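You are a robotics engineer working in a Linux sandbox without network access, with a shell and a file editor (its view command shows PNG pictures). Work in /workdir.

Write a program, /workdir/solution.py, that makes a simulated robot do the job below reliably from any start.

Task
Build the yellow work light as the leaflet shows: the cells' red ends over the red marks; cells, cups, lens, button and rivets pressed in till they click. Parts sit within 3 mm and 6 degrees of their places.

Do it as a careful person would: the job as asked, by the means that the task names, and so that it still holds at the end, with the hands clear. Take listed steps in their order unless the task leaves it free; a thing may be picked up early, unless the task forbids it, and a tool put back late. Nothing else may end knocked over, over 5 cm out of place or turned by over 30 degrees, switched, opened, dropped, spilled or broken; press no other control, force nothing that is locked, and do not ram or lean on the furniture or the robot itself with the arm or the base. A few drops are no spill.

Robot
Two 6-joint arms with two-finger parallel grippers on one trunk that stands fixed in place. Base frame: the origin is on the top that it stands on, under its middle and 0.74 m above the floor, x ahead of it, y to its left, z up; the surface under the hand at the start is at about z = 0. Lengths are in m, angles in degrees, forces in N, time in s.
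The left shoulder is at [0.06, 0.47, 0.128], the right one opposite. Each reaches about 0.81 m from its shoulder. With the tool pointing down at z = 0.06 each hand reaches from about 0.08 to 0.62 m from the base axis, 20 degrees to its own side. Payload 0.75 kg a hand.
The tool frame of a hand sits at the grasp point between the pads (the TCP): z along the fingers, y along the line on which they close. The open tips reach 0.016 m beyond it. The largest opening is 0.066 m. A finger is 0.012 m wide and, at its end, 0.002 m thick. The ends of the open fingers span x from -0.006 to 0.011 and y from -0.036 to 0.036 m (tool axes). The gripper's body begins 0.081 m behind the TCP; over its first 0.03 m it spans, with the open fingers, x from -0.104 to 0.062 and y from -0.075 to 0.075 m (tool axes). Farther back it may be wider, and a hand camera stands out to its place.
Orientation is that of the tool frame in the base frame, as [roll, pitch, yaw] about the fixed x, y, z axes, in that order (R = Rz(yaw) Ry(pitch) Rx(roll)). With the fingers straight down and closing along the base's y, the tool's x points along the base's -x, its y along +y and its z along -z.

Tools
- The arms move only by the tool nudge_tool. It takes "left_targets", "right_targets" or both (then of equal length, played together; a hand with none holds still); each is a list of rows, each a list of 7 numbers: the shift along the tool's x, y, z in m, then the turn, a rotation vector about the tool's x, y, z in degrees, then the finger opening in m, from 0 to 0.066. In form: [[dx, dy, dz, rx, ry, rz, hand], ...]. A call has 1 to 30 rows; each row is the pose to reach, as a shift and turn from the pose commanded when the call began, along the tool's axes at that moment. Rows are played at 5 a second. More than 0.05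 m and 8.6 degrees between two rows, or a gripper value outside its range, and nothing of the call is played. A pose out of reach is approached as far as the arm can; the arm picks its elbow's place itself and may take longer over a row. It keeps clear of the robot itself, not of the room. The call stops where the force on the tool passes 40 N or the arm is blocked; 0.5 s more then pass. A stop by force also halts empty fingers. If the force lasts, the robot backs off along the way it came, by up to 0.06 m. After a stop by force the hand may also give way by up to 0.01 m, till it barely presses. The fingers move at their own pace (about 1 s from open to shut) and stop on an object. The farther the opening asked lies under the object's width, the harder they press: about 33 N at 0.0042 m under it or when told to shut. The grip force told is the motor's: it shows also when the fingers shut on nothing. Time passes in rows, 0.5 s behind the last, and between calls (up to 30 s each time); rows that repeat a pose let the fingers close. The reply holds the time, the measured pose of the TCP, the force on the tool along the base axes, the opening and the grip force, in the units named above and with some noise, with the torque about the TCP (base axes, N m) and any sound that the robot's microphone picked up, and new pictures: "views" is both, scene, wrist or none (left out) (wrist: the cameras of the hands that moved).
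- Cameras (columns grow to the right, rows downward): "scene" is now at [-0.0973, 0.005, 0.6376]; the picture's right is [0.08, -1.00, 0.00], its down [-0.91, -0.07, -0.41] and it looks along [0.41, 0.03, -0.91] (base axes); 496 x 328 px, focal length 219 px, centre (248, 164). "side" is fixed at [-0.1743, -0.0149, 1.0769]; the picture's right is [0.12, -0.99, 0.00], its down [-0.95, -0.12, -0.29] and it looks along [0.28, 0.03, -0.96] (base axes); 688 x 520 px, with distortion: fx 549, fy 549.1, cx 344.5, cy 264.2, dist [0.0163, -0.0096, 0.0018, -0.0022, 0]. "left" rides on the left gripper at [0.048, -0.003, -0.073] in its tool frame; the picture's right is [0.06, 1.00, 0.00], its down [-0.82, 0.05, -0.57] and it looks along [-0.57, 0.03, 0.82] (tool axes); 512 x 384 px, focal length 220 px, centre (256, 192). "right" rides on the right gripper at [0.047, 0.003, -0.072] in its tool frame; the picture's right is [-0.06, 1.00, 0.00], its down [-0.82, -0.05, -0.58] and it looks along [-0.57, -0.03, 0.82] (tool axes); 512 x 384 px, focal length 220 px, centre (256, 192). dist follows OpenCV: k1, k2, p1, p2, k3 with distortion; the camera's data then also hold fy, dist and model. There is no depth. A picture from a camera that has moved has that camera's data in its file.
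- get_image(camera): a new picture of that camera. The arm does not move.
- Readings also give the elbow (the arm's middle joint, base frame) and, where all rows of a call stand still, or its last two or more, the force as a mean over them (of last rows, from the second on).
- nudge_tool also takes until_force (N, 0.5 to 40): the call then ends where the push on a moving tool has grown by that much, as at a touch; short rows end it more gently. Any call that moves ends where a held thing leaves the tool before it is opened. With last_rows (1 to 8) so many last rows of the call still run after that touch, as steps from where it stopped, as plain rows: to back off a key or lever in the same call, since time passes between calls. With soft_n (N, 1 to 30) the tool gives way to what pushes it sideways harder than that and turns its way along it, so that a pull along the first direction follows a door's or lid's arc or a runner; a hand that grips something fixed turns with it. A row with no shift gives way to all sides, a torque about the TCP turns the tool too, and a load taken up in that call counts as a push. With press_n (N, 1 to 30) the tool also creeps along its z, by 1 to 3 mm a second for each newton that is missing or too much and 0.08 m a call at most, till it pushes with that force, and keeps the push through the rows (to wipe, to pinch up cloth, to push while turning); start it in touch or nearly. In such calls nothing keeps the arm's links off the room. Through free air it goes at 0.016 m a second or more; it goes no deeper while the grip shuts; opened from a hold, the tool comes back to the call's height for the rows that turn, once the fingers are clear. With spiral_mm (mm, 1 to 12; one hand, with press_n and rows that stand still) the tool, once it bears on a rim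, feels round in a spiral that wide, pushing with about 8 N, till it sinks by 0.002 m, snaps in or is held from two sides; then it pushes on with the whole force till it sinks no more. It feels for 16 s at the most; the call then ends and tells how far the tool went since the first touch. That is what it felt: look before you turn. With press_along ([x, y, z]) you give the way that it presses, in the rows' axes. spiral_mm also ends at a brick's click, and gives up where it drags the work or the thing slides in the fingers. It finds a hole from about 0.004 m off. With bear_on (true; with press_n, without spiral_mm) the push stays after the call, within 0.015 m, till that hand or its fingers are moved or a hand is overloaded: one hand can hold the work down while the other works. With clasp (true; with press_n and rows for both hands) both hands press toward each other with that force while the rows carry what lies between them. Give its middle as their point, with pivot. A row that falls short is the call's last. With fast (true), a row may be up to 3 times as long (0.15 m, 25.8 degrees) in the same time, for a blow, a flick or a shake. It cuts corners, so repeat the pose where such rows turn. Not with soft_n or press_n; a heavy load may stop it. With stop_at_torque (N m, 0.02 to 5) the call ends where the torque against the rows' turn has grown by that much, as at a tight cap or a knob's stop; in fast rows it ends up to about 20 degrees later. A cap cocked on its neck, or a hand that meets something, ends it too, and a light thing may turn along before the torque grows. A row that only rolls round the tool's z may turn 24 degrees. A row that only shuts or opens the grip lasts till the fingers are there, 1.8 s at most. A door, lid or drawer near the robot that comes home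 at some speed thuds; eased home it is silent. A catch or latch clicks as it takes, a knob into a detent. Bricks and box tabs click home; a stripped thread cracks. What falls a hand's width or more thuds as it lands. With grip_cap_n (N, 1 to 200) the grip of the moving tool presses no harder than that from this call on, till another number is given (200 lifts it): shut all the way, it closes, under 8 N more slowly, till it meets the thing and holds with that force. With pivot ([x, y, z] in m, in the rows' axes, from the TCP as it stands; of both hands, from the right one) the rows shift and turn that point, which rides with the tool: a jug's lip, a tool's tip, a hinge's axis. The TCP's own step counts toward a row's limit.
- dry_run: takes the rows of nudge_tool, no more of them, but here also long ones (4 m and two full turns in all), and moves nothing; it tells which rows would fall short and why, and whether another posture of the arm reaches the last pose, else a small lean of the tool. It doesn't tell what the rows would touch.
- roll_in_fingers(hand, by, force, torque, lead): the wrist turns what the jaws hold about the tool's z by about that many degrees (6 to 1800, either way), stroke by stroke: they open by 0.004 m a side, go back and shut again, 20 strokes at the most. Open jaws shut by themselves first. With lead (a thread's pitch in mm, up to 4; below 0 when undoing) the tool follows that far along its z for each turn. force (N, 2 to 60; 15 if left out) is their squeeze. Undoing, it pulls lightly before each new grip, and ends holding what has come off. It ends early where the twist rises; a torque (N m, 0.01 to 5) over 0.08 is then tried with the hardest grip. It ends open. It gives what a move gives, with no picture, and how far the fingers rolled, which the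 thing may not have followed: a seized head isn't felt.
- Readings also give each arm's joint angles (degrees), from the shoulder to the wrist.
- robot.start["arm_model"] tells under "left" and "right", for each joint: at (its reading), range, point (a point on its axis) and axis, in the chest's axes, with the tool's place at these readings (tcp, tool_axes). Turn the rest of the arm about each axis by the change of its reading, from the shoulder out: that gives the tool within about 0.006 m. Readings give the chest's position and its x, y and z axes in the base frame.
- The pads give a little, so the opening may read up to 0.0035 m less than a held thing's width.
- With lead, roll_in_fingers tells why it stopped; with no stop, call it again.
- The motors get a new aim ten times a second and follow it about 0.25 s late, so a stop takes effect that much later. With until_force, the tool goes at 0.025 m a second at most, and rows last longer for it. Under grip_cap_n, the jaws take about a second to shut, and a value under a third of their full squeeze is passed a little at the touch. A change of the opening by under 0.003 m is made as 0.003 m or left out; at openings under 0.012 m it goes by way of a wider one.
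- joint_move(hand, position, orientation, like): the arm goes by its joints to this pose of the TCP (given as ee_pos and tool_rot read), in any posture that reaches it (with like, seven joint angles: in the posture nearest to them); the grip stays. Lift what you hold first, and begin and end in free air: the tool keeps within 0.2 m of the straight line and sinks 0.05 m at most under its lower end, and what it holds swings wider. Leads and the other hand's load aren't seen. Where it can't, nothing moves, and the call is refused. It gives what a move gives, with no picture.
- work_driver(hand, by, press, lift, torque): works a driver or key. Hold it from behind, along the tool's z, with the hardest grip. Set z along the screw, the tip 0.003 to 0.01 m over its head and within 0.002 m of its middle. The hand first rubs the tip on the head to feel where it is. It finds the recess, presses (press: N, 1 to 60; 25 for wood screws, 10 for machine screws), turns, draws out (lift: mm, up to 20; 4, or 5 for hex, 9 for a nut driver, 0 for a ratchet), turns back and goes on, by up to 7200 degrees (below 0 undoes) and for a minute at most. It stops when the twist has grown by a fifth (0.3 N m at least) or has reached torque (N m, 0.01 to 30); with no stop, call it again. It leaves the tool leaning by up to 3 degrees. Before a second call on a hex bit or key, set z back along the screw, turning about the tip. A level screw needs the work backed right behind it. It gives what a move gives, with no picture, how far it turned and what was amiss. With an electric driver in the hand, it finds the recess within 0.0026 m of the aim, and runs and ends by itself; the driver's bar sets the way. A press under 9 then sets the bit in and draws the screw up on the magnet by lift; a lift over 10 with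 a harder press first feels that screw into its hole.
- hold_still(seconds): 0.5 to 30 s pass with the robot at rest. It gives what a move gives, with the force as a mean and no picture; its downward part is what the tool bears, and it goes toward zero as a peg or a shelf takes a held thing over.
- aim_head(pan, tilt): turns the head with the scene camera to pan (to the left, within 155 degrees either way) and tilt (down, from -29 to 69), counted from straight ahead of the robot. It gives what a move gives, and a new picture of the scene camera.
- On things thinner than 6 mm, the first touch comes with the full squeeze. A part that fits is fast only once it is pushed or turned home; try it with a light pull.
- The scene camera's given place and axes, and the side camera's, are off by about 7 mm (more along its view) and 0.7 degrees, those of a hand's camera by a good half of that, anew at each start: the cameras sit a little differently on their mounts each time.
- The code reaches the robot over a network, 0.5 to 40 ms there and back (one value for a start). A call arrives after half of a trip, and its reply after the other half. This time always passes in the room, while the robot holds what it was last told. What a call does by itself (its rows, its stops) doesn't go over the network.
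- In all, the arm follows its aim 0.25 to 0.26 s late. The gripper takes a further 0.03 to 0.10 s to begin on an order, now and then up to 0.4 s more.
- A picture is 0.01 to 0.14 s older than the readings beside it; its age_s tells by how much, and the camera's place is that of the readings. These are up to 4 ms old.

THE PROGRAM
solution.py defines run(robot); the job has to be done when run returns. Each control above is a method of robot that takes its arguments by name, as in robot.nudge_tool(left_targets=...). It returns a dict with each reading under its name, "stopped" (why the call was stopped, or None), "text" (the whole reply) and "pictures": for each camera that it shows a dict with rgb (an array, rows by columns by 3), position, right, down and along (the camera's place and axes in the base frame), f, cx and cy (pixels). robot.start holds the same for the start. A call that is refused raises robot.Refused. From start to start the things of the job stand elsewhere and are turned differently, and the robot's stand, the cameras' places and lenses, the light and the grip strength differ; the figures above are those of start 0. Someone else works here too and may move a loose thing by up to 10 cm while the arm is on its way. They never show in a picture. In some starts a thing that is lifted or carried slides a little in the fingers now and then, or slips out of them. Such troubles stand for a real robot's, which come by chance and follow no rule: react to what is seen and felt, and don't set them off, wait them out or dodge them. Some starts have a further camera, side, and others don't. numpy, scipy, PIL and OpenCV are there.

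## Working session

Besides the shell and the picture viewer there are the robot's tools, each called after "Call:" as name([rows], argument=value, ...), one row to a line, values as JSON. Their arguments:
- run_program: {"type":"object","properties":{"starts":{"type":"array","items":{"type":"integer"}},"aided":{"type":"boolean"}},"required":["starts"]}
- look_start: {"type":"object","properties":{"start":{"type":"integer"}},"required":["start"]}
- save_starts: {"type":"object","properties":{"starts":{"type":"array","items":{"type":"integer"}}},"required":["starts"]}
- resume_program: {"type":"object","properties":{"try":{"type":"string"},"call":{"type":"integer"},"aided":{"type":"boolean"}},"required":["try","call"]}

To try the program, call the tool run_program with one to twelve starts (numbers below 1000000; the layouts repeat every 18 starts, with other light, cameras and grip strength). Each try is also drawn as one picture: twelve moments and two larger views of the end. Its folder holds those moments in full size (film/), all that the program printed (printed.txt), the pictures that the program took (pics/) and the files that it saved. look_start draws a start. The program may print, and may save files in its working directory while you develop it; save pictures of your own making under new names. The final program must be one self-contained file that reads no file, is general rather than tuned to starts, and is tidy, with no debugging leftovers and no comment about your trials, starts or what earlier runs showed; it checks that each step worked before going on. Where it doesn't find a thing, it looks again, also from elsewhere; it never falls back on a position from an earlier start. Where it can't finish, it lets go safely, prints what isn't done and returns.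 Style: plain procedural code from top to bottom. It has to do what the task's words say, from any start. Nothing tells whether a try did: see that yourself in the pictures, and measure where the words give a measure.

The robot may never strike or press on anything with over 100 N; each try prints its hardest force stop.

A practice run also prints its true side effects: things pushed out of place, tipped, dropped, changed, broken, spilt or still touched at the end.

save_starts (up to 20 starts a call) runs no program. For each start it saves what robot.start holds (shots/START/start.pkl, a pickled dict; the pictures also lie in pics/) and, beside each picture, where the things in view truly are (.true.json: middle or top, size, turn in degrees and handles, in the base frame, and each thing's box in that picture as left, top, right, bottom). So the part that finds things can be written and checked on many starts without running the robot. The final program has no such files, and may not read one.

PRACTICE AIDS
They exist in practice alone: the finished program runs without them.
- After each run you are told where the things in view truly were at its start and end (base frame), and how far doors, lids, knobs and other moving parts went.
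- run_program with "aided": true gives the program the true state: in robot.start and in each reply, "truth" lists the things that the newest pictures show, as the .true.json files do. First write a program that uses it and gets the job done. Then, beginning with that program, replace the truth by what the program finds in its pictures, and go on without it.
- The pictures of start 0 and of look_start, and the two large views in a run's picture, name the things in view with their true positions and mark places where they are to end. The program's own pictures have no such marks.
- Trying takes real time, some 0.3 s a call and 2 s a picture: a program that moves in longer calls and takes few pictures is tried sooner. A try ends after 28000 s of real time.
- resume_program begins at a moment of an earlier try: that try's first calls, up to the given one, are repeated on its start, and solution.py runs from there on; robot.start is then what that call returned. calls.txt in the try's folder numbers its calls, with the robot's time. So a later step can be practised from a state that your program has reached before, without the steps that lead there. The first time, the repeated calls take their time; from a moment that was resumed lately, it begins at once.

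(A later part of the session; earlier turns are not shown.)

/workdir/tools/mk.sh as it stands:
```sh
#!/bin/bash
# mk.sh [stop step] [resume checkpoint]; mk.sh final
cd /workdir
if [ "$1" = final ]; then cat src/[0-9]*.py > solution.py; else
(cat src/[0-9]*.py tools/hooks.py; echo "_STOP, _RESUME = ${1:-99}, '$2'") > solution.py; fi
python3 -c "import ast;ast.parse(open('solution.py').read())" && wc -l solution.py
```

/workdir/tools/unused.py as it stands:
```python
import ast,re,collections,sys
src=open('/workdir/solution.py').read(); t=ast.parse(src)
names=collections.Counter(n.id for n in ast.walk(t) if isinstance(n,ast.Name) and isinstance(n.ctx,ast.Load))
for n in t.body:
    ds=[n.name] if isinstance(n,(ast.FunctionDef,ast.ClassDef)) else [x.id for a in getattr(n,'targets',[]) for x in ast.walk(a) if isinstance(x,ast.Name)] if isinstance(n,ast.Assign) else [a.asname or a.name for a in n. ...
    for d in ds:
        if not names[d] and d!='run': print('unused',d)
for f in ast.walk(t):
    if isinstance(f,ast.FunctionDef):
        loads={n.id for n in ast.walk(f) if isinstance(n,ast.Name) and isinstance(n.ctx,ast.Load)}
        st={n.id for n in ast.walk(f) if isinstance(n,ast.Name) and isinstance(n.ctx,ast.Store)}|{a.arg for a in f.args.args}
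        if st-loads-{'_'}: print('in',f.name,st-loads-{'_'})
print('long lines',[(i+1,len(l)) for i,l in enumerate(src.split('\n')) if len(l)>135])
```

```bash
cd /workdir; cat src/80_work.py
```

```text
# ---------------------------------------------------------------------------------------------
# Picking up, laying down and pressing in
# ---------------------------------------------------------------------------------------------

ASIDES = [(0, 0), (0, 0), (0, 0), (1, 0.7), (-1, -0.7), (-1, 0.7), (1, -0.7)]


def pick(job, thing, choice):
    arm, grasp, kind = choice["arm"], choice["grasp"], thing["kind"]
    hover = apply(thing["pose"], skin(kind))[:, 2].max() - apply(thing["pose"] @ grasp, TIP[:3, 3])[2] + 10
    arm["tried"] += [thing["pose"] @ grasp, choice["target"] @ grasp]
    take_turn(job, arm)
    if not seen_by(job, thing, arm["hand"]):
        locate_around(job, look_at(job, arm, thing), thing["pose"][:3, 3])
    arm["grip"] = choice["opening"]
    travel(job, arm, raised(thing["pose"] @ grasp, hover + 8))
    run_up(job, arm, raised(thing["pose"] @ grasp, hover))
    before = thing["pose"]
    if not locate(job, look(job, arm), thing, 9, 0.4) or np.linalg.norm((thing["pose"] - before)[:2, 3]) > 20:
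        raise Trouble("the %s has moved" % kind)
    goal = thing["pose"] @ grasp
    align(job, arm, raised(goal, hover), TIP[:3, 3], 1.3)
    sink(job, arm, goal)
    if height_over(arm, goal) > 3:
        rise(job, arm, hover)
        raise Trouble("the fingers did not get round the %s" % kind)
    set_grip(job, arm, 0)
    arm.update(held=thing, width=choice["width"], hold=inv(stepped(grasp, step_between(goal, tool(arm)) * (1, 0, 1, 0, 1, 0))))
    if not on_light(job, kind, thing["pose"]):
        thing["home"] = thing["pose"]
    check_hold(arm)
    rise(job, arm, 22)
    check_hold(arm)
    find_hold(job, arm, look(job, arm))


def let_go(job, arm, height):
    """Opens a little, but not so far that the fingers' backs bear on anything, and goes up."""
    thing = arm["held"]
    thing["pose"], arm["held"] = tool(arm) @ arm["hold"], None
    set_grip(job, arm, arm["width"] + 6)
    if arm["opening"] < arm["grip"] - 0.8:
        set_grip(job, arm, arm["opening"] - 3.2)
    rise(job, arm, height)
    set_grip(job, arm, 66)


def lay_down(job, arm, target):
    thing = arm["held"]
    travel(job, arm, raised(target, 20) @ inv(arm["hold"]))
    find_hold(job, arm, look(job, arm))
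    run_up(job, arm, raised(target, 10) @ inv(arm["hold"]))
    align(job, arm, raised(target, 10) @ inv(arm["hold"]), arm["hold"][:3, 3], 3)
    sink(job, arm, raised(target, -2) @ inv(arm["hold"]))
    ease_off(job, arm)
    let_go(job, arm, apply(target, skin(thing["kind"]))[:, 2].max() + 20)
    thing["pose"] = resting(job, thing["kind"], thing["pose"])[0]
    locate(job, look(job, arm), thing, 12)


def no_grip(job, thing):
    job["daring"] = min(job["daring"] + 3, 15)
    return Trouble("the %s cannot be gripped" % thing["kind"])


def set_aside(job, thing, site, then=None):
    thing["troubles"] = thing.get("troubles", 0) + 1
    choice = plan_aside(job, thing, site, then)
    if choice is None:
        raise no_grip(job, thing)
    pick(job, thing, choice)
    lay_down(job, choice["arm"], choice["target"])
    thing.update(troubles=0, laid=True)


def put_back(job, arm):
    """Lays the held part where it came from, or on another free spot."""
    thing = arm["held"]
    around = obstacles(job, thing)
    for spots in chain([[thing["home"]]], islice(free_spots(job, thing, job["back"]["pose"]), 10)):
        costs = [pose_cost(arm, spot @ inv(arm["hold"]), arm["width"] + 7, around, 45) for spot in spots]
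        if min(costs) < np.inf:
            return lay_down(job, arm, spots[np.argmin(costs)])
    raise Trouble("there is no room for the %s" % thing["kind"])


def feel(job, arm):
    """Feels round in a small spiral for a deep hole. On anything shallow this would only drag the light along."""
    play(job, arm, [arm["aim"]] * 2, press_n=6, spiral_mm=3, press_along=(-tool(arm)[2, :3]).tolist())
    arm.update(aim=arm["joints"], adrift=True)


def press(job, arm, forces):
    """Bears straight down with the fingertips, harder and harder, till something clicks."""
    aim, give, clicks = aim_at(arm, arm["joints"]), yielding(arm, arm["joints"]), job["clicks"]
    for force in forces:
        reply = play(job, arm, [aim + give * (force - less) for less in (3, 0, 0)])
        if job["clicks"] > clicks or reply["stopped"]:
            break
    ease_off(job, arm)


def track_light(job, view):
    """Corrects the light's pose as far as a picture adds to what is known."""
    back = job["back"]
    prior = belief(back["pose"], (1, 1, 1, 0.3, 0.3, 0.3))
    fit = refine(view, shape_of(back), back["pose"], prior, neighbours(job, back), (4, 3, 2.5, 2))
    if fit["score"] > 0.4 and fit["count"] > 15:
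        back["pose"] = fit["pose"]


def doubt_at(point, certainty):
    """How far sideways a point of the light may be off, where a picture gives its pose this certainty."""
    lever = np.c_[np.eye(3), np.cross(np.eye(3), point).T * RAD][:2]
    return np.sqrt(np.linalg.eigvalsh(lever @ np.linalg.inv(certainty / 8 + belief(np.eye(4), (5, 5, 2, 1, 1, 3))[1]) @ lever.T).max())


def foresee(job, arm, pose):
    """The certainty that a picture from this pose would give of the light, past the held part."""
    back, view = job["back"], dict(arm["optics"], pose=pose @ arm["mount"])
    lines = outline(view, shape_of(back), back["pose"], [(shape_of(arm["held"]), pose @ arm["hold"])])
    seen = inv(view["pose"]) @ back["pose"]
    slopes = edge_slopes(view, seen, lines["edges"][:, :3], image_normals(view, seen, lines["edges"])[1])
    return 0.6 * slopes.T @ (slopes * lines["weight"][:, None])


def find_light(job, view):
    job["light lost"] = not any(locate(job, view, job["back"], radius, least) for least in (0.65, None) for radius in (10, 28))
    return not job["light lost"]


def sight_seat(job, arm, goal, seat):
    """Looks at the light past the held part, from near the pose at which the part goes in."""
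    back, around, choices = job["back"], obstacles(job, arm["held"]), []
    beside = unit(goal[:3, 1] * (1, 1, 0))
    for forth, aside in ((forth, aside) for forth in (-15, 15, 50, 85) for aside in (0, -60, 60)):
        pose = within_reach(arm, shift(*(forth * np.cross((0, 0, 1), beside) + aside * beside)) @ raised(goal, 30))
        if suits(arm, pose, 0) and clearance(around, apply(pose, moving_points(arm)), 8) >= 8:
            choices.append((doubt_at(seat, foresee(job, arm, pose)), np.hypot(forth, aside) / 250, pose))
    for doubt, _, pose in sorted(choices, key=lambda choice: sum(choice[:2]))[:3]:
        travel(job, arm, pose, easing=0.6)
        if find_light(job, look(job, arm)) and doubt_at(seat, back["certainty"]) < doubt + 1.2:
            return
    raise Trouble("the %s's seat is not in sight" % arm["held"]["kind"])


def held_level(job, arm, place):
    """Whether the held part is still level. One that has pivoted on a wall would jam if it were pressed."""
    find_hold(job, arm, look(job, arm))
    return (arm["held"]["pose"] @ inv(job["back"]["pose"] @ place))[2, 2] > np.cos(4 * RAD)


def correct_depth(arm, early):
    """A part that touches down too early lies farther along the camera's line of sight than was thought."""
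    sight = unit((arm["hold"] - arm["mount"])[:3, 3])
    drop = -tool(arm)[2, :3] @ sight
    if drop > 0.5 and early > 0:
        arm["hold"] = shift(*sight * min(early, 5) / drop) @ arm["hold"]


def insert(job, arm, place):
    """Brings the held part between its guides, presses it if it is to click, and lets go."""
    back, kind, clicks = job["back"], arm["held"]["kind"], job["clicks"]
    fit = FITS[kind]
    hover, pressed, presses = fit["entry"] - fit["release"] + 5, fit["clicks"] and not fit["release"], 0

    def goal(height, aside=(0, 0)):
        return back["pose"] @ shift(*aside, height) @ place @ inv(arm["hold"])

    def under(height):
        return job["clicks"] > clicks or height_over(arm, goal(-fit["release"])) < height

    for attempt, aside in enumerate(ASIDES):
        sight_seat(job, arm, goal(hover), place[:3, 3])
        travel(job, arm, goal(hover + 5), 4)
        run_up(job, arm, goal(hover))
        view = look(job, arm)
        find_hold(job, arm, view)
        track_light(job, view)
        align(job, arm, goal(hover, aside), arm["hold"][:3, 3], 0.6)
        sink(job, arm, goal(0 if fit["release"] else -2, aside))
        check_hold(arm)
        if not under(fit["guided"]) and attempt % 2 and kind in ("button", "rivet"):
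            feel(job, arm)
        elif kind == "rivet":
            correct_depth(arm, height_over(arm, goal(hover - 5.5)))
        if pressed and job["clicks"] == clicks and under(max(fit["guided"], 6)) and (kind != "cell" or held_level(job, arm, place)):
            press(job, arm, (10, 17, 24, 31))
            presses += 1
        if job["clicks"] > clicks or under(fit["snug"] + 0.25 * attempt) and (attempt or not pressed):
            return let_go(job, arm, 45)
        rise(job, arm, 10 - height_over(arm, goal(hover)))
        if presses == 3:
            break
    raise Trouble("the %s does not go in" % kind)


def tamp(job, thing):
    """Presses a part that stands in its guides with the fingertips."""
    kind, back = thing["kind"], job["back"]
    top = apply(inv(back["pose"]), thing["pose"][:3, 3] * (1, 1, 0) + (0, 0, apply(thing["pose"], skin(kind))[:, 2].max()))
    opening, around = 12 if kind == "cup" else 0, obstacles(job, thing)
    choices = [(arm, shift(*top) @ turn(z=yaw) @ turn(y=180 - lean) @ inv(TIP), lean)
               for arm in job["arms"].values() for yaw in range(0, 360, 30) for lean in (0, 12, -12, 24)]
    costs = [pose_cost(arm, back["pose"] @ place, opening, around, 40) + abs(lean) / 4
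             + 20 * (not can_press(arm, back["pose"] @ place, opening))
             + np.linalg.norm(step_between(tool(arm), back["pose"] @ place)) / 150 for arm, place, lean in choices]
    if min(costs) == np.inf:
        raise Trouble("the %s cannot be pressed" % kind)
    arm, place, _ = choices[np.argmin(costs)]
    arm["tried"].append(back["pose"] @ place)
    take_turn(job, arm)
    arm["grip"] = opening
    travel(job, arm, raised(back["pose"] @ place, 22))
    clicks, meant = job["clicks"], inv(back["pose"]) @ thing["pose"]
    if not find_light(job, look(job, arm)):
        raise Trouble("the light is not where it was")
    thing["pose"] = back["pose"] @ meant
    run_up(job, arm, raised(back["pose"] @ place, 8))
    align(job, arm, raised(back["pose"] @ place, 8), TIP[:3, 3], 1.2)
    sink(job, arm, raised(back["pose"] @ place, -14))
    if job["clicks"] == clicks:
        press(job, arm, (12, 19, 26, 33, 50))
    rise(job, arm, 45)
    set_grip(job, arm, 66)


# ---------------------------------------------------------------------------------------------
# One step of the leaflet, and getting over troubles
# ---------------------------------------------------------------------------------------------

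def add_to_light(job, thing, seat):
    back, (x, y, z) = job["back"], seat[:3, 3]
    if thing["kind"] == "cell":
        added = [box(x - 32.3, x + 20.3, -6.5, 6.5, 5, 19, "green", False), box(x + 20.3, x + 32.3, -6.5, 6.5, 5, 19, "red", False)]
    else:
        added = [(kind, tuple(np.add(size, (x, y, z, x, y, z) if kind == "box" else (x, y, z, z, 0, 0))), surface, edges)
                 for kind, size, surface, edges in SOLIDS[form_of(thing)] if (kind, surface) != ("box", "hole")]
    back["solids"] = back.get("solids", SOLIDS["back"]) + added
    back["shape"] = shape(back["solids"], 2.5)
    forget(job, thing)
    job["left"][thing["kind"]] -= 1
    job["daring"] = 0
    for arm in job["arms"].values():
        arm["tried"] = []


def next_part(job, kind):
    """The part to take next: one that was left on the light, else the least tried and nearest."""
    misled = sum(kind == other for other, _ in job["refuted"]) % 4 > 1
    for search in (sweep, survey) if misled else (survey, sweep):
        if not things_of(job, kind):
            search(job, kind)
    if not things_of(job, kind):
        job["refuted"] = []
        raise Trouble("no %s is in sight" % kind)
    return min(things_of(job, kind), key=lambda thing: (
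        not on_light(job, kind, thing["pose"]), thing.get("troubles", 0),
        from_shoulder(nearer_arm(job, thing)["hand"], thing["pose"][:3, 3]) * (not thing.get("laid"))))


def lies_home(job, view, thing, seat):
    """Whether a picture shows a part lying level and down on its seat."""
    found = locate(job, view, thing, 6)
    off = inv(job["back"]["pose"] @ seat) @ thing["pose"]
    return found and np.linalg.norm(off[:2, 3]) < 3.5 and off[2, 3] < 2.8 and off[2, 2] > np.cos(3.5 * RAD)


def fit_part(job, kind, seat):
    """One go at a step of the leaflet; tells whether the step is done."""
    if np.linalg.norm((job["site"] - job["back"]["pose"])[:2, 3]) > 40 and not any(prepare_site(job) for _ in range(8)):
        return False
    thing = next_part(job, kind)
    if not inspect(job, nearer_arm(job, thing), thing):
        return False
    targets = seats(job, kind, seat)
    choice = plan(job, thing, thing["pose"], targets, DEAREST)
    if choice is None:
        set_aside(job, thing, job["back"]["pose"], targets)
        return False
    arm, place = choice["arm"], inv(job["back"]["pose"]) @ choice["target"]
    pick(job, thing, choice)
    clicks = job["clicks"]
    insert(job, arm, place)
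    view = look(job, arm)
    track_light(job, view)
    if FITS[kind]["clicks"] and job["clicks"] == clicks:
        tamp(job, thing)
    done = job["clicks"] > clicks if FITS[kind]["clicks"] else lies_home(job, view, thing, seat)
    if done:
        add_to_light(job, thing, seat)
    return done


def regain_light(job):
    """Finds the light again, with the head's camera if a hand's does not, and with it what lies on it."""
    back, before = job["back"], job["back"]["pose"]
    riders = [thing for thing in job["things"] if on_light(job, thing["kind"], thing["pose"])]
    if not seek(job, nearer_arm(job, back), back):
        seen = glimpse(job, "back" if job["left"]["front"] else "front", before)
        back["pose"] = seen @ turn(z=0 if seen[:3, 0] @ before[:3, 0] > 0 else 180)
        if not seek(job, nearer_arm(job, back), back):
            back["pose"] = before
            raise Trouble("the light is not in sight")
    for thing in riders:
        thing["pose"] = back["pose"] @ inv(before) @ thing["pose"]
    job["light lost"] = False


def recover(job):
    """Frees the hands after a trouble, and finds the light again if it was lost."""
    for arm in job["arms"].values():
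        thing = arm["held"]
        if thing and not holding(arm):
            thing.update(pose=resting(job, thing["kind"], tool(arm) @ arm["hold"])[0], sure=False)
            arm["held"] = None
            rise(job, arm, 35)
        if arm["held"]:
            put_back(job, arm)
        elif arm["grip"] < 66:
            rise(job, arm, 20)
            set_grip(job, arm, 66)
    if job["light lost"]:
        regain_light(job)


def prepare_site(job):
    """One go at getting the back to where it can be built on; tells whether it is there."""
    back = job["back"]
    site, near = choose_site(job)
    if np.linalg.norm(step_between(site, back["pose"])[[0, 1, 5]]) < 12:
        job["site"] = site
        return True
    arm = nearer_arm(job, back)
    for _, thing in near:
        if not thing["sure"]:
            inspect(job, arm, thing)
            return False
    if near and near[0][0] < 14:
        if inspect(job, arm, near[0][1]):
            set_aside(job, near[0][1], site)
        return False
    choice = plan(job, back, back["pose"], [site, site @ turn(z=180)])
    if choice is None:
        raise no_grip(job, back)
    job["light lost"] = True
    pick(job, back, choice)
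    lay_down(job, choice["arm"], choice["target"])
    job["light lost"], job["site"] = False, site
    return True
```

```bash
cd /workdir; cat src/10_geom.py src/20_shapes.py src/25_parts.py src/27_job.py src/90_run.py
```

```text
from functools import cache
from itertools import chain, islice, product

import cv2
import numpy as np
from scipy.optimize import least_squares
from scipy.spatial.transform import Rotation

# Lengths are in mm and angles in degrees, except where they meet the robot's own calls.
# A pose is a 4 x 4 matrix; a step is a shift and a rotation vector in a pose's own axes.

RAD = np.pi / 180


def shift(x=0.0, y=0.0, z=0.0):
    pose = np.eye(4)
    pose[:3, 3] = x, y, z
    return pose


def turn(x=0.0, y=0.0, z=0.0):
    pose = np.eye(4)
    pose[:3, :3] = cv2.Rodrigues(np.array([x, y, z], float) * RAD)[0]
    return pose


def inv(pose):
    back = np.eye(4)
    back[:3, :3] = pose[:3, :3].T
    back[:3, 3] = -pose[:3, :3].T @ pose[:3, 3]
    return back


def apply(pose, points):
    return np.asarray(points, float) @ pose[:3, :3].T + pose[:3, 3]


def stepped(pose, step):
    return pose @ shift(*step[:3]) @ turn(*step[3:])


def step_between(a, b):
    between = inv(a) @ b
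    return np.r_[between[:3, 3], Rotation.from_matrix(between[:3, :3]).as_rotvec(degrees=True)]


def flat(x, y, yaw, z=0.0):
    return shift(x, y, z) @ turn(z=yaw)


def heading(vector):
    return np.arctan2(vector[1], vector[0]) / RAD


def unit(vectors):
    return vectors / np.maximum(np.linalg.norm(vectors, axis=-1, keepdims=True), 1e-9)


def ramp(values, low, high):
    return np.clip((values - low) / (high - low), 0, 1)


# ---------------------------------------------------------------------------------------------
# The parts' shapes, as boxes and upright cones
# ---------------------------------------------------------------------------------------------

# Each surface's colour beside the mat's: the middle and spread of the logarithms of its
# brightness, of red over blue, and of green over both.
COLOURS = {
    "mat": ((-0.25, 0.01, 0.0), (0.33, 0.06, 0.035)),
    "yellow": ((-0.25, 1.35, 0.38), (0.45, 0.45, 0.16)),
    "bore": ((-1.45, 2.1, 0.62), (0.4, 0.55, 0.25)),
    "red": ((-0.6, 1.1, -0.38), (0.4, 0.4, 0.15)),
    "orange": ((-0.5, 1.55, 0.0), (0.4, 0.4, 0.12)),
    "green": ((-0.45, -0.1, 0.38), (0.45, 0.2, 0.15)),
    "board": ((-0.7, -0.15, 0.3), (0.4, 0.2, 0.13)),
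    "white": ((0.22, 0.22, -0.01), (0.25, 0.08, 0.04)),
    "grey": ((0.0, 0.2, 0.0), (0.25, 0.07, 0.04)),
    "black": ((-0.9, 0.18, -0.01), (0.35, 0.1, 0.05)),
    "hole": ((-1.8, 0.12, 0.0), (0.45, 0.2, 0.08)),
    "blue": ((-0.3, -0.4, -0.07), (0.3, 0.2, 0.06)),
    "lens": ((0.2, 0.12, 0.0), (0.15, 0.06, 0.04)),
    "chrome": ((0.0, 0.2, 0.0), (0.7, 0.08, 0.04)),
    "amber": ((0.08, 0.8, 0.23), (0.25, 0.3, 0.12)),
}
SURFACES = list(COLOURS)


def box(x0, x1, y0, y1, z0, z1, surface, edges=True):
    return "box", (min(x0, x1), min(y0, y1), z0, max(x0, x1), max(y0, y1), z1), surface, edges


def cone(x, y, z0, z1, r0, r1, surface, edges=True):
    return "cone", (x, y, z0, z1, r0, r1), surface, edges


def spot(x, y, z, radius, surface):
    return cone(x, y, z, z + 0.02, radius, radius, surface)


def along_line(a, b, spacing):
    a, b = np.array(a, float), np.array(b, float)
    count = max(1, int(np.linalg.norm(b - a) / spacing))
    points = a + np.outer((np.arange(count) + 0.5) / count, b - a)
    return np.c_[points, np.tile(unit(b - a), (count, 1))]


def shape(solids, spacing):
    """Gathers solids into arrays, with points and directions along their sharp edges."""
    edges = []
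    for kind, size, _, _ in (solid for solid in solids if solid[3]):
        if kind == "box":
            x0, y0, z0, x1, y1, z1 = size
            ring = [(x0, y0), (x1, y0), (x1, y1), (x0, y1)]
            for a, b in zip(ring, ring[1:] + ring[:1]):
                edges.append(along_line((*a, z1), (*b, z1), spacing))
                if z1 - z0 > 0.3:
                    edges += [along_line((*a, z0), (*b, z0), spacing), along_line((*a, z0), (*a, z1), spacing)]
        else:
            x, y, z0, z1, r0, r1 = size
            for z, r in [(z1, r1), (z0, r0)][:1 + (z1 - z0 > 0.3)]:
                a = np.linspace(0, 2 * np.pi, max(14, int(2 * np.pi * r / spacing)), endpoint=False)
                edges.append(np.c_[x + r * np.cos(a), y + r * np.sin(a), z + 0 * a, -np.sin(a), np.cos(a), 0 * a])
    boxes, cones = ([solid for solid in solids if solid[0] == kind] for kind in ("box", "cone"))
    edges = np.vstack(edges)
    return {
        "boxes": np.array([solid[1] for solid in boxes], np.float32).reshape(-1, 6),
        "cones": np.array([solid[1] for solid in cones], float).reshape(-1, 6),
        "low": np.min([size[:3] if kind == "box" else (size[0] - max(size[4:]), size[1] - max(size[4:]), size[2])
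                       for kind, size, _, _ in solids], axis=0),
        "high": np.max([size[3:] if kind == "box" else (size[0] + max(size[4:]), size[1] + max(size[4:]), size[3])
                        for kind, size, _, _ in solids], axis=0),
        "flanks": [solid[1] for solid in cones if solid[3] and solid[1][3] - solid[1][2] > 2],
        "surfaces": np.array([SURFACES.index(solid[2]) for solid in boxes + cones]),
        "edges": edges,
        "spacing": spacing,
    }


SIDES = (-1, 1)
CORNERS = [(96 * i, 19 * j) for i in SIDES for j in SIDES]
LAMPS = (-51, -17, 17, 51)
PLUS_SIGNS = np.array([(x, 18 * side, 3.2) for x in (-41.6, 31.2) for side in SIDES])


def back_solids():
    solids = [box(-105, 105, -28, 28, 0, 3.2, "yellow")]
    for side in SIDES:
        solids += [box(-105, 105, 25 * side, 28 * side, 0, 13.7, "yellow"),
                   box(102 * side, 105 * side, -28, 28, 0, 13.7, "yellow"),
                   box(64, 84, 11.5 * side, 18.5 * side, 3, 20.5, "yellow"),
                   cone(74, 15 * side, 20.5, 26.5, 2, 2, "yellow", False)]
        solids += [cone(x, 17 * side, 3, 24.5, 4, 4, "yellow") for x in (-83, 49)]
        solids += [box(x - 2, x + 2, 9.3 * side, 12 * side, 3, 14, "yellow", False) for x in (-83, -35, -10, 38)]
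    for x, y, _ in PLUS_SIGNS:
        solids += [box(x - a, x + a, y - b, y + b, 3, 3.24, "white", False) for a, b in ((4, 1), (1, 4))]
    for x, y in CORNERS:
        solids += [cone(x, y, 3, 42.3, 5.1, 5.1, "yellow"), cone(x, y, 42.3, 44.3, 5.1, 4.4, "yellow"), spot(x, y, 44.3, 3.1, "bore")]
    solids += [cone(x, 17, 24.5, 31.4, 2.5, 2.5, "yellow") for x in (-83, 49)]
    solids += [box(x, x + 21, -24.5, 24.5, 3.2, 3.22, "red") for x in (-47, 26)]
    solids += [box(x, x + 2.2, -7, 7, 3, 18, "red", False) for x in (-26, 47)]
    solids += [box(x, x + 3, -7, 7, 3, 18, "yellow", False) for x in (-95, -22)]
    return solids


def strip_solids():
    solids = [box(-72, 72, -24, 24, 8, 8.8, "white"), box(-56, 56, 19, 23, 8.8, 8.82, "blue")]
    solids += [spot(66 * side, 17, 8.8, 2.9, "black") for side in SIDES]
    for x in LAMPS:
        solids += [cone(x, 0, 8.8, 12.3, 5, 4, "white", False), spot(x, 0, 12.35, 2.5, "amber")]
    return solids


def stand_solids():
    solids = [box(-90, 90, -40, 40, 0, 6, "grey")]
    for side in SIDES:
        for x in (30, 70):
            solids += [cone(x, 21.3 * side, 6, 21, 7.3, 7.3, "grey"), spot(x, 21.3 * side, 21, 2.8, "hole")]
        solids += [box(x - 1.5, x + 1.5, 22.5 * side, 25.5 * side, 6, 11, "grey", False) for x in (-80.5, -58, -30.5, -8)]
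    return solids


SOLIDS = {
    "stand": stand_solids(),
    "back": back_solids(),
    "cell": [spot(0, 0, -32.32, 7.3, "mat"), cone(0, 0, -32.3, -31.7, 8.4, 9, "green"), cone(0, 0, -31.7, 20.3, 9, 9, "green"),
             cone(0, 0, 20.3, 31.7, 8.9, 8.9, "red"), cone(0, 0, 31.7, 32.3, 8.9, 8.3, "red")],
    "switch": [box(-14, 14, -20, 20, 0, 2, "board"), box(-8, 8, -8, 8, 2, 18, "black"), cone(0, 0, 18, 23.2, 3, 3, "white")]
    + [box(8 * side, 12.4 * side, -5, 5, 2, 4, "chrome", False) for side in SIDES],
    "strip": strip_solids(),
    "cup": [cone(0, 0, 0, 7, 7, 15, "mat", False), cone(0, 0, 7, 15.9, 15, 15, "mat", False), spot(0, 0, 16, 15, "chrome")],
    "front": [box(-105, 105, -28, 28, 0, 34, "black"), box(-86, 52, -16, 16, 34, 34.02, "hole"), spot(74, 0, 34, 8.5, "hole")]
    + [spot(x, y, 34, 2.8, "hole") for x, y in CORNERS],
    "lens": [box(-70.1, 70.1, -17.2, 17.2, 3, 10.6, "lens")],
    "raised lens": [box(-70.8, 70.8, -17.7, 17.7, 3, 11, "lens")],
    "button": [cone(0, 0, 0, 11, 7.2, 7.2, "orange"), cone(0, 0, 11, 16, 8, 8, "orange"), cone(0, 0, 16, 17, 8, 7, "orange")],
    "rivet": [cone(0, 0, 0, 1.5, 0.8, 2.5, "white"), cone(0, 0, 1.5, 14, 2.5, 2.5, "white"),
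              cone(0, 0, 14, 22.1, 6, 6, "white"), cone(0, 0, 22.1, 23, 6, 5.1, "white")],
    "upright rivet": [cone(0, 0, 14, 22, 6.1, 6.1, "black", False), cone(0, 0, 22, 23, 6.1, 5.7, "white")],
}
SMALL = ("switch", "cup", "button", "rivet", "upright rivet")
SHAPES = {form: shape(solids, 1.2 if form in SMALL else 2.5) for form, solids in SOLIDS.items()}


# How each part is gripped as it lies: its width, the height at which the pads bear, the height of
# the fingertips, the places along it, and the step between the ways round.
GRIPS = {kind: dict(zip(("width", "contact", "low", "alongs", "spin"), grip)) for kind, grip in {
    "back": (56, 10, 4, (0, -20, 20, -40, 40), 180),
    "cell": (18, 9, 3, (0, -6, 6, -12, 12), 180),
    "switch": (16, 14, 9, (0,), 90),
    "strip": (48, 8, 2, (0, -18, 18, -36, 36), 180),
    "cup": (30, 13, 7.5, (0,), 15),
    "front": (56, 27, 19, (0, -20, 20, -40, 40), 180),
    "lens": (36, 8.5, 5.8, (-38, -26, -12, 0, 20), 180),
    "button": (16, 14, 10.5, (0,), 15),
    "rivet": (12.2, 6.1, 1.8, (0,), 180),
}.items()}

# How each part goes in. The heights over its seat: where it first meets its guides, where it is
# surely between them, where it may be let go, and down to which the fingers take it. Then the
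# step between equal ways round, and whether it clicks.
FITS = {kind: dict(zip(("entry", "guided", "snug", "release", "spin", "clicks"), fit)) for kind, fit in {
    "cell": (14.3, 9, 1.5, 0, 360, True),
    "switch": (3.7, 1.8, 1.8, 0, 180, False),
    "strip": (6.5, 2, 2, 0, 360, False),
    "cup": (3.5, 2, 2, 0, 15, True),
    "front": (30.6, 2.5, 2.5, 0, 360, False),
    "lens": (3, 2, 2, 0, 180, True),
    "button": (8, 5, 5, 0, 15, True),
    "rivet": (14, 8, 8, 4, 15, True),
}.items()}

# The leaflet's steps, with each part's seat in the axes of the light's back.
STEPS = ([("cell", shift(x, 0, 13) @ turn(y=90)) for x in (-59, 14)]
         + [("switch", shift(74, 0, 21.8)), ("strip", shift(-17, 0, 18.7))]
         + [("cup", shift(x - 17, 0, 27.5)) for x in LAMPS]
         + [("front", shift(0, 0, 13.7)), ("lens", shift(-17, 0, 44.7)), ("button", shift(74, 0, 40))]
         + [("rivet", shift(x, y, 33.7)) for x, y in CORNERS])


class Trouble(Exception):
    """A step did not go as it should."""


def lying(kind):
    """A part's pose as it lies on the table, from level axes under the place where it is gripped."""
    return {"cell": shift(z=9) @ turn(y=90), "rivet": shift(18.5, 0, 6.1) @ turn(y=-90)}.get(kind, np.eye(4))


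def footing(thing):
    return thing["pose"] @ inv(lying(thing["kind"]))


# ---------------------------------------------------------------------------------------------
# The whole job
# ---------------------------------------------------------------------------------------------

def new_job(robot):
    """All that the program knows of the arms, the things on the table and its own progress."""
    arms = {hand: {"hand": hand, "offsets": np.zeros(6), "mount": nominal_mount(hand), "known": False,
                   "grip": 66.0, "adrift": True, "held": None, "tried": []} for hand in SHOULDERS}
    job = {"robot": robot, "arms": arms, "things": [], "refuted": [], "bias": np.zeros(3), "leaflet": None,
           "light lost": False, "clicks": 0, "daring": 0,
           "left": {kind: max(1, sum(kind == step[0] for step in STEPS)) for kind in FOOTPRINTS}}
    take_readings(job, robot.start)
    for arm in arms.values():
        arm["aim"] = arm["joints"]
    return job


def persist(job, tries, step, *details):
    """Has so many goes at a step, and tells whether one of them did it."""
    for _ in range(tries):
        try:
            recover(job)
            if step(job, *details):
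                return True
        except (Trouble, np.linalg.LinAlgError) as trouble:
            print("Trying again:", trouble)
    return False


def find_room(job):
    """Finds the leaflet, which also tells where the wall and the next work place are."""
    clear_hands(job)
    for pan, tilt in GLANCES:
        job["leaflet"] = find_leaflet(scene_view(job, pan, tilt))
        if job["leaflet"] is not None:
            return True
    return False


def find_back(job):
    """Finds the light's back, and learns the nearer arm from it."""
    back = job["back"] = next_part(job, "back")
    if not calibrate(job, nearer_arm(job, back)):
        forget(job, back)
    return back["sure"]


def correct_head(job):
    """Learns from the back, whose place is known now, how far off the head's camera is."""
    bias = (job["back"]["pose"] - glimpse(job, "back", job["back"]["pose"]))[:3, 3]
    if np.linalg.norm(bias) < 50:
        shift_rough(job, bias)
    return True


def ready_arms(job):
    job["light lost"] = not all(arm["known"] or calibrate(job, arm) for arm in job["arms"].values())
    return not job["light lost"]


def build(job, steps):
    """Works through the leaflet's steps, and gives those that are left."""
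    while steps and persist(job, 20, fit_part, *steps[0]):
        steps = steps[1:]
    return steps


def run(robot):
    job = new_job(robot)
    preparations = ((2, find_room), (4, find_back), (2, correct_head), (16, prepare_site), (4, ready_arms))
    ready = all(persist(job, tries, step) for tries, step in preparations)
    left = build(job, STEPS) if ready else STEPS
    job["light lost"] = False
    persist(job, 3, clear_hands)
    print("Not done: " + ", ".join(kind for kind, _ in left) if left else "The work light is built.")
```

```bash
cd /workdir; cat src/40_arms.py src/45_room.py src/47_moves.py
```

```text
# ---------------------------------------------------------------------------------------------
# The arms
# ---------------------------------------------------------------------------------------------

SHOULDERS = {"left": np.array([60, 470, 128.1]), "right": np.array([60, -470, 128.1])}
UPPER_ARM, ELBOW_OFFSET, FOREARM, WRIST_TO_TCP = 300.0, 59.55, 300.0, 199.8
LOWEST = np.array([-170, -98, 30, -170, 12, -172])
HIGHEST = np.array([170, 67, 174, 170, 123, 172])

# Friction holds a joint while its aim stays within SLACK of a point SAG beyond the joint's angle;
# the shoulder's share grows with the reach. A joint rests at the edge of that band after a RUN_UP.
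# Under load it yields by GIVE degrees for each N m.
SLACK = np.array([0.14, 0.94, 0.37, 0.14, 0.15, 0.16])
SAG = np.array([0.0, -1.11, -0.44, 0.0, 0.0, 0.0])
RUN_UP = np.array([0.3, 0.7, 0.3, -0.6, -0.3, 0.5])
DOWNWARD = np.array([0, 1, 1, 0, -1, 0])
GIVE = 1 / np.array([3.0, 5.8, 6.0, 1.4, 1.4, 0.7])


def forward(hand, q):
    """The tool's pose for the angles of waist, shoulder, elbow, forearm, wrist and hand."""
    return (shift(*SHOULDERS[hand]) @ turn(z=q[0]) @ turn(y=q[1]) @ shift(ELBOW_OFFSET, 0, UPPER_ARM) @ turn(y=q[2])
            @ shift(z=FOREARM) @ turn(z=q[3]) @ turn(y=q[4]) @ turn(z=q[5]) @ shift(z=WRIST_TO_TCP))


def inverse(hand, pose):
    wrist = pose[:3, 3] - WRIST_TO_TCP * pose[:3, 2] - SHOULDERS[hand]
    upper, bend = np.hypot(UPPER_ARM, ELBOW_OFFSET), np.arctan2(ELBOW_OFFSET, UPPER_ARM)
    knee = np.arccos(np.clip((wrist @ wrist - upper ** 2 - FOREARM ** 2) / (2 * upper * FOREARM), -1, 1))
    shoulder = (np.arctan2(np.hypot(*wrist[:2]), wrist[2]) - bend
                - np.arctan2(FOREARM * np.sin(knee), upper + FOREARM * np.cos(knee)))
    arm = np.array([heading(wrist), shoulder / RAD, (knee + bend) / RAD])
    rest = (turn(z=arm[0]) @ turn(y=arm[1] + arm[2])).T @ pose
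    return np.r_[arm, heading(rest[:2, 2]), np.arccos(np.clip(rest[2, 2], -1, 1)) / RAD, heading(rest[2, :2] * (-1, 1))]


def joints_for(arm, pose):
    """The motors' angles that truly bring the tool to a pose."""
    return inverse(arm["hand"], pose) - arm["offsets"]


def lead(q, sides):
    """How far beyond these angles the aims must lie for joints that move to these sides to get there."""
    reach = UPPER_ARM * np.sin(q[1] * RAD) + ELBOW_OFFSET * np.cos(q[1] * RAD) + FOREARM * np.sin((q[1] + q[2]) * RAD)
    return (SAG + SLACK * sides) * (1, reach / 500, 1, 1, 1, 1)


def yielding(arm, q):
    """How far beyond these angles the aims must lie for each newton with which the fingertips are to press down."""
    poses = np.array([forward(arm["hand"], q + arm["offsets"] + step) @ TIP for step in np.eye(7, 6, -1) * 0.01])
    return GIVE * (poses[0, 2, 3] - poses[1:, 2, 3]) / (10 * RAD)


def in_range(q, margin=0.0):
    return bool(np.all(q > LOWEST + margin) and np.all(q < HIGHEST - margin))


def suits(arm, pose, margin):
    """Whether an arm reaches a pose with some degrees to spare, without stretching past the mast."""
    wrist = apply(pose, (0, 0, -WRIST_TO_TCP))
    return in_range(joints_for(arm, pose), margin) and (wrist[0] > 60 or wrist[1] * np.sign(SHOULDERS[arm["hand"]][1]) > 40)


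def tool(arm):
    return forward(arm["hand"], arm["joints"] + arm["offsets"])


def read_pose(reply, hand):
    pose = shift(*np.array(reply[hand + "_ee_pos"]) * 1000)
    pose[:3, :3] = Rotation.from_euler("xyz", reply[hand + "_tool_rot"], degrees=True).as_matrix()
    return pose


def given_pose(picture):
    pose = shift(*np.array(picture["position"]) * 1000)
    pose[:3, :3] = Rotation.from_matrix(np.array([picture["right"], picture["down"], picture["along"]]).T).as_matrix()
    return pose


def call(job, control, **details):
    """Works one of the robot's controls and takes in its readings."""
    try:
        reply = getattr(job["robot"], control)(**details)
    except job["robot"].Refused as refusal:
        raise Trouble(refusal)
    take_readings(job, reply)
    return reply


def take_readings(job, reply):
    job["clicks"] += any(sound in str(reply.get("heard")) for sound in ("snap", "click"))
    for hand, arm in job["arms"].items():
        arm["joints"] = inverse(hand, read_pose(reply, hand))
        arm["posture"] = reply[hand + "_joint angles"]
        arm["elbow"] = np.array(reply[hand + "_elbow"]) * 1000
        arm["opening"] = reply[hand + "_opening"] * 1000
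        arm["force"] = np.array(reply.get(hand + "_mean force", reply[hand + "_force"]))


def rows_for(arm, aims):
    start = forward(arm["hand"], arm["aim"])
    steps = [step_between(start, forward(arm["hand"], aim)) for aim in aims]
    return {arm["hand"] + "_targets": [[*(step[:3] / 1000).tolist(), *step[3:].tolist(), arm["grip"] / 1000] for step in steps]}


def row_lengths(hand, way):
    """The steps along a way of joint angles, as shares of the longest row."""
    poses = [forward(hand, q) for q in way]
    steps = np.array([step_between(a, b) for a, b in zip(poses, poses[1:])])
    return np.maximum(np.linalg.norm(steps[:, :3], axis=1) / 44, np.linalg.norm(steps[:, 3:], axis=1) / 7.6)


def play(job, arm, aims, **options):
    """Sends the arm through aims for its joints, one to a row, till the last or till it is stopped."""
    way = [arm["aim"], *aims]
    aims = np.vstack([np.linspace(a, b, int(length / 1.08) + 2)[1:] for a, b, length in zip(way, aims, row_lengths(arm["hand"], way))])
    for part in np.array_split(aims, -(-len(aims) // 22)):
        reply = call(job, "nudge_tool", **rows_for(arm, part), **options)
        arm["aim"] = part[-1]
        if "out of reach" in reply["text"]:
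            reply = dict(reply, stopped="the arm cannot get there")
        if reply["stopped"]:
            arm.update(aim=arm["joints"], adrift=True)
            break
    return reply


def reset_aim(job, arm):
    """Gives the motors a known aim, since all rows count from it."""
    pose = forward(arm["hand"], arm["joints"])
    arm.update(aim=arm["joints"], adrift=False)
    call(job, "joint_move", hand=arm["hand"], position=(pose[:3, 3] / 1000).tolist(), like=list(arm["posture"]),
         orientation=Rotation.from_matrix(pose[:3, :3]).as_euler("xyz", degrees=True).tolist())


def glide(hand, way, easing=0.4, pace=1.0):
    """Spaces rows along a way of joint angles, so that the arm starts and ends gently."""
    way = np.vstack([np.linspace(a, b, int(abs(b - a).max() / 4) + 2)[:-1] for a, b in zip(way, way[1:])] + [way[-1]])
    lengths = np.r_[0, np.cumsum(row_lengths(hand, way))]
    marks = [0.0]
    while len(marks) == 1 or marks[-1] < lengths[-1]:
        marks.append(marks[-1] + min(pace, 0.4 + marks[-1], easing * (lengths[-1] - marks[-1] + easing / 8)))
    return list(np.array([np.interp(marks[1:], lengths, joint) for joint in way.T]).T)


# ---------------------------------------------------------------------------------------------
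# Keeping clear of things
# ---------------------------------------------------------------------------------------------

FINGER = np.array([(x, y, 16.2 - depth) for depth in (0, 3, 6, 10, 14, 19, 25, 32, 40, 50, 62, 76)
                   for x in np.linspace(-1.5 - 0.36 * depth, 8.5 + 0.21 * depth, 3 + depth // 20)
                   for y in np.linspace(0.1 * depth, 1.6 + 0.42 * depth, 2 + depth // 30)])
BODY = np.array([(x, y, -81) for x in np.linspace(-104, 62, 11) for y in np.linspace(-75, 75, 10)]
                + [(x, y, -111) for x in (-104, -20, 62) for y in (-75, -25, 25, 75)]
                + [(x, y, z) for x, z in ((48, -72), (65, -60), (78, -79), (65, -100)) for y in (-24, -8, 8, 24)]
                + [(x, y, z) for x in (-45, 45) for y in (-45, 45) for z in (-160, -230)])

# The robot's mast and arm bases; the next work place on the right, the leaflet and the wall behind it.
MAST = shape([cone(0, 0, 0, 20, 55, 55, "black")] + [cone(-0.3 * z, 0, z, z + 30, 36, 36, "black") for z in range(0, 400, 30)], 50)
BASES = [shape([cone(x, y, 0, 25, 108, 108, "black"), cone(x, y, 25, 170, 60, 60, "black")], 50) for x, y, _ in SHOULDERS.values()]
ROBOT = [(MAST, np.eye(4), 14)] + [(base, np.eye(4), 0) for base in BASES]
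NEXT_PLACE = shape([box(-200, 430, -400, 0, 0, 35, "mat"), box(430, 900, -400, 0, 0, 300, "white")], 500)
LEAFLET, LEAFLET_LEAN = shape([box(0, 100, -212, 212, 0, 300, "white")], 500), turn(y=28)
WALL = shape([box(185, 300, -900, 900, 0, 900, "white")], 500)
ROUGH = 15


def hand_points(opening):
    return np.vstack([BODY] + [finger_points(FINGER, side, opening) for side in SIDES])


@cache
def skin(kind):
    """Points all over the space that a part takes up."""
    solid = SHAPES[kind]
    low, high = np.minimum(solid["low"], 0), solid["high"]
    points = np.stack(np.meshgrid(*(np.linspace(a, b, int((b - a) / 12) + 3) for a, b in zip(low, high))), -1).reshape(-1, 3)
    points = points[np.any((points == low) | (points == high), axis=1)]
    if not len(solid["boxes"]):
        points[:, :2] /= np.maximum(np.linalg.norm(points[:, :2], axis=1, keepdims=True) / high[0], 1)
    return points


def corners(solid, margin=0):
    low, high = solid["low"] - margin, solid["high"] + margin
    return np.array([(x, y, z) for x in (low[0], high[0]) for y in (low[1], high[1]) for z in (low[2], high[2])])


def right_edge(job):
    return min(job["leaflet"][1, 3] - 660, -565)


def obstacles(job, *left_out):
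    """What is in the way: each shape, the pose that leads into its axes, and how far off it may be."""
    found = list(ROBOT)
    if job["leaflet"] is not None:
        found += [(LEAFLET, inv(job["leaflet"] @ LEAFLET_LEAN), 8), (WALL, inv(job["leaflet"]), 8),
                  (NEXT_PLACE, shift(y=-right_edge(job)), 0)]
    return found + [(shape_of(thing), inv(thing["pose"]), 0 if thing["sure"] else ROUGH) for thing in job["things"]
                    if not any(thing is other for other in left_out)]


def form_of(thing):
    """Off the table the lens shows its rounded rim too, and an upright rivet's flank lies in the shade."""
    if thing["kind"] == "lens" and thing["pose"][2, 3] > 12:
        return "raised lens"
    if thing["kind"] == "rivet" and thing["pose"][2, 2] > 0.7:
        return "upright rivet"
    return thing["kind"]


def shape_of(thing):
    return thing.get("shape") or SHAPES[form_of(thing)]


def distances(solid, points):
    """How far points lie outside a shape; below zero inside it."""
    x, y, z0, z1, r0, r1 = solid["cones"].T
    beside = np.hypot(points[:, :1] - x, points[:, 1:2] - y) - np.maximum(r0, r1)
    above = np.maximum(z0 - points[:, 2:], points[:, 2:] - z1)
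    gaps = np.concatenate([np.dstack([beside, above, np.full_like(above, -99)]),
                           np.maximum(solid["boxes"][:, :3] - points[:, None], points[:, None] - solid["boxes"][:, 3:])], axis=1)
    return (np.linalg.norm(np.maximum(gaps, 0), axis=2) + np.minimum(gaps.max(axis=2), 0)).min(axis=1)


def clearance(things, points, enough):
    """The least gap between the points and the obstacles, up to `enough`."""
    least = enough
    for solid, into, doubt in things:
        local, reach = apply(into, points), max(least, 0) + doubt
        near = np.all((local > solid["low"] - reach) & (local < solid["high"] + reach), axis=1)
        if near.any():
            least = min(least, distances(solid, local[near]).min() - doubt)
    return least


def ground_gaps(obstacle, points):
    """How far points lie from the ground that an obstacle takes up."""
    solid, into, _ = obstacle
    local = apply(into, points)
    if len(solid["cones"]) and not len(solid["boxes"]):
        return distances(solid, local.reshape(-1, 3)).reshape(points.shape[:-1])
    return np.linalg.norm(np.maximum(np.maximum(solid["low"] - local, local - solid["high"]), 0), axis=-1)


# ---------------------------------------------------------------------------------------------
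# Moving the hands
# ---------------------------------------------------------------------------------------------

def raised(pose, height):
    return shift(z=height) @ pose


def home(arm):
    return shift(290, 1.06 * SHOULDERS[arm["hand"]][1], 260) @ turn(y=180)


def moving_points(arm):
    points = hand_points(max(arm["opening"], arm["grip"]))
    return np.vstack([points, apply(arm["hold"], skin(arm["held"]["kind"]))]) if arm["held"] else points


def free_move(job, arm, aims):
    """Plays rows through free air."""
    reply = play(job, arm, aims)
    if reply["stopped"]:
        raise Trouble(reply["stopped"])
    arm["adrift"] |= bool(np.any(abs(arm["aim"] - arm["joints"] - lead(arm["joints"], 0)) > SLACK + 0.9))


def within_reach(arm, pose):
    """Draws a pose toward the shoulder as far as it takes to keep the elbow bent."""
    inward = unit((SHOULDERS[arm["hand"]] - apply(pose, (0, 0, -WRIST_TO_TCP))) * (1, 1, 0))
    for _ in range(30):
        if joints_for(arm, pose)[2] > LOWEST[2] + 1:
            break
        pose = shift(*3 * inward) @ pose
    return pose


def route(arm, start, goal, points, level, bow):
    """Poses across the table, swung about the shoulder and bowed aside, with the lowest point above `level`."""
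    ends = [within_reach(arm, raised(pose, max(0, level - apply(pose, points)[:, 2].min()))) for pose in (start, goal)]
    first, last = (joints_for(arm, pose) for pose in ends)
    lows = [apply(pose, points)[:, 2].min() for pose in ends]
    count = int(max((np.linalg.norm(goal[:3, 3] - start[:3, 3]) + np.linalg.norm(bow)) / 18, abs(last - first).max() / 10)) + 3
    poses = []
    for part in np.linspace(0, 1, count):
        pose = forward(arm["hand"], first + (last - first) * part + arm["offsets"])
        lift = np.interp(part, (0, 1), lows) - apply(pose, points)[:, 2].min()
        poses.append(within_reach(arm, shift(*np.multiply(bow, np.sin(np.pi * part)), lift) @ pose))
    return poses


def find_route(job, arm, start, goal, margin):
    """The lowest clear way to above the goal, as joint angles, or None."""
    points, around = moving_points(arm), []
    for solid, into, doubt in obstacles(job, arm["held"]):
        ends = min(clearance([(solid, into, doubt)], apply(raised(pose, 100), points), margin + 2) for pose in (start, goal))
        around.append((solid, into, doubt - (margin + 2 - ends)))
    bows = [(0, 0)] + [(size * np.cos(a), size * np.sin(a)) for size in (50, 110) for a in np.arange(4) * np.pi / 2]
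    for bow in bows:
        for level in (16, 30, 45, 60, 75, 100, 150) if bow == (0, 0) else (75, 130):
            poses = route(arm, start, raised(goal, 10), points, max(level, margin), bow)
            way = [joints_for(arm, pose) for pose in poses]
            if all(in_range(q, -2) for q in way) and abs(np.diff(way, axis=0)).max() < 40 and clearance(
                    around, np.vstack([apply(pose, points) for pose in poses[1:-1]]), margin) >= margin:
                return way
    return None


def find_way(job, arm, goal, margin):
    """A clear way from where the arm is to above the goal, if need be by way of its home, or None."""
    way = find_route(job, arm, tool(arm), goal, margin)
    if way is None:
        legs = [find_route(job, arm, *ends, margin) for ends in ((tool(arm), home(arm)), (home(arm), goal))]
        return None if None in legs else legs[0] + legs[1]
    return way


def travel(job, arm, goal, margin=14, easing=0.4):
    """Goes up, across, and straight down to the goal."""
    if arm["adrift"]:
        rise(job, arm, 15)
        reset_aim(job, arm)
    way = find_way(job, arm, goal, margin)
    if way is None:
        raise Trouble("no clear way")
    across = [q + lead(q, -DOWNWARD) for q in way]
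    top = forward(arm["hand"], way[-1] + arm["offsets"])[2, 3] - goal[2, 3]
    down = [q + lead(q, DOWNWARD) for q in plumb_line(arm, goal, top)[::-1]]
    arm.update(bias=np.zeros(6), sides=DOWNWARD)
    free_move(job, arm, glide(arm["hand"], [arm["aim"], across[0]], 0.8) + glide(arm["hand"], across, 0.7)
              + glide(arm["hand"], across[-1:] + down, easing))
    check_hold(arm)


def plumb_line(arm, pose, height):
    """The joint angles along the way from a pose straight up."""
    return [joints_for(arm, within_reach(arm, raised(pose, z))) for z in np.linspace(0, height, int(height / 10) + 2)]


def aim_at(arm, q):
    """The aims that bring the joints to these angles, going on as they last came down."""
    return q + lead(q, arm["sides"]) + arm["bias"]


def run_up(job, arm, goal):
    """Backs every joint off and brings it slowly onto a pose in free air, learning how far short it stays."""
    end, above = plumb_line(arm, goal, 7)
    arm["sides"] = np.sign(end - above + RUN_UP / 5)
    run, aim = end - above + arm["sides"] * abs(RUN_UP), aim_at(arm, end)
    back = end - run + lead(end, -arm["sides"]) + arm["bias"]
    free_move(job, arm, [back] * 2 + [aim - run * part for part in (1, 0.72, 0.46, 0.25, 0.1, 0.02, 0)])
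    arm["bias"] = np.clip(arm["bias"] + 0.7 * (end - arm["joints"]), -1.5, 1.5)


def align(job, arm, goal, point, tolerance):
    """Comes onto a pose again and again, till a point of the tool is right over its place."""
    for attempt in range(6):
        miss = apply(tool(arm), point) - apply(goal, point)
        twist = np.linalg.norm(step_between(goal, tool(arm))[3:])
        if max(np.linalg.norm(miss[:2]), abs(miss[2]) / 4, twist * 1.4) < tolerance + 0.08 * attempt ** 2:
            return
        run_up(job, arm, goal)
    raise Trouble("the arm does not come onto its pose")


def height_over(arm, goal):
    return tool(arm)[2, 3] - goal[2, 3]


def sink(job, arm, goal):
    """Goes straight down to the goal in short steps, for as long as the tool follows."""
    lag, clicks = 0.0, job["clicks"]
    while height_over(arm, goal) > 0.8:
        before = height_over(arm, goal)
        level = max(before - 6, 0) - lag
        start, end = arm["aim"], aim_at(arm, joints_for(arm, within_reach(arm, raised(goal, level))))
        reply = play(job, arm, [start + (end - start) * part for part in (0.4, 0.72, 0.92, 1)])
        lag = np.clip(0.7 * (height_over(arm, goal) - level), -1, 1.5)
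        if reply["stopped"] or job["clicks"] > clicks or before - height_over(arm, goal) < 0.8:
            break


def ease_off(job, arm):
    """Takes the push off what the tool bears on."""
    play(job, arm, [(arm["aim"] + aim_at(arm, arm["joints"])) / 2, arm["joints"] + lead(arm["joints"], 0)])


def rise(job, arm, height):
    """Goes straight up from where the tool is, each joint first taking up its slack."""
    line = plumb_line(arm, tool(arm), max(height, 5))
    line = [q + lead(q, np.clip((line[1] - line[0]) / 0.2, -1, 1)) for q in line]
    free_move(job, arm, line[:1] + glide(arm["hand"], line, 0.8, 0.5))


def set_grip(job, arm, opening):
    arm["grip"] = float(np.clip(opening, 0, 66))
    play(job, arm, [arm["aim"]] * 2)


def holding(arm):
    return abs(arm["opening"] + 1.5 - arm["width"]) < 4.5


def check_hold(arm):
    if arm["held"] and not holding(arm):
        raise Trouble("the %s is not in the fingers" % arm["held"]["kind"])


def park(job, arm):
    if np.linalg.norm(tool(arm)[:3, 3] - home(arm)[:3, 3]) > 40:
        travel(job, arm, home(arm), easing=0.8)


def clear_hands(job):
    for arm in job["arms"].values():
        park(job, arm)
    return True
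```

```bash
cd /workdir; tools/mk.sh final; python3 tools/unused.py; grep -n -i -E "truth|open\(|pickle|debug|trial|start [0-9]|earlier|\.json|imwrite|print\(" solution.py; grep -n "^ *#" solution.py | grep -v -- "-----" | head -70
```

```text
2086 solution.py
long lines []
2037:            print("Trying again:", trouble)
2086:    print("Not done: " + ", ".join(kind for kind, _ in left) if left else "The work light is built.")
9:# Lengths are in mm and angles in degrees, except where they meet the robot's own calls.
10:# A pose is a 4 x 4 matrix; a step is a shift and a rotation vector in a pose's own axes.
64:# The parts' shapes, as boxes and upright cones
67:# Each surface's colour beside the mat's: the middle and spread of the logarithms of its
68:# brightness, of red over blue, and of green over both.
205:# How each part is gripped as it lies: its width, the height at which the pads bear, the height of
206:# the fingertips, the places along it, and the step between the ways round.
219:# How each part goes in. The heights over its seat: where it first meets its guides, where it is
220:# surely between them, where it may be let go, and down to which the fingers take it. Then the
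221:# step between equal ways round, and whether it clicks.
233:# The leaflet's steps, with each part's seat in the axes of the light's back.
253:# Fitting shapes to pictures
482:# The fingers as a hand's camera sees them
485:# Points of a finger in the tool's axes, with y counted outward from the finger's gripping face.
527:# The arms
535:# Friction holds a joint while its aim stays within SLACK of a point SAG beyond the joint's angle;
536:# the shoulder's share grows with the reach. A joint rests at the edge of that band after a RUN_UP.
537:# Under load it yields by GIVE degrees for each N m.
672:# Keeping clear of things
683:# The robot's mast and arm bases; the next work place on the right, the leaflet and the wall behind it.
772:# Moving the hands
949:# Searching the whole table
956:# What to look for, from large to small: length, width, the height at which it shows, and the
957:# least match that counts.
1140:# Close looks with a hand's camera
1374:# Learning where an arm truly is, from pictures of the light's back
1503:# Choosing grips and places
1506:# A part that cannot be taken to its seat at a lower cost is first laid down elsewhere. While no
1507:# grip at all is found, the job's "daring" raises this limit and lets the fingers come nearer to things.
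1661:# Picking up, laying down and pressing in
1888:# One step of the leaflet, and getting over troubles
2013:# The whole job
```

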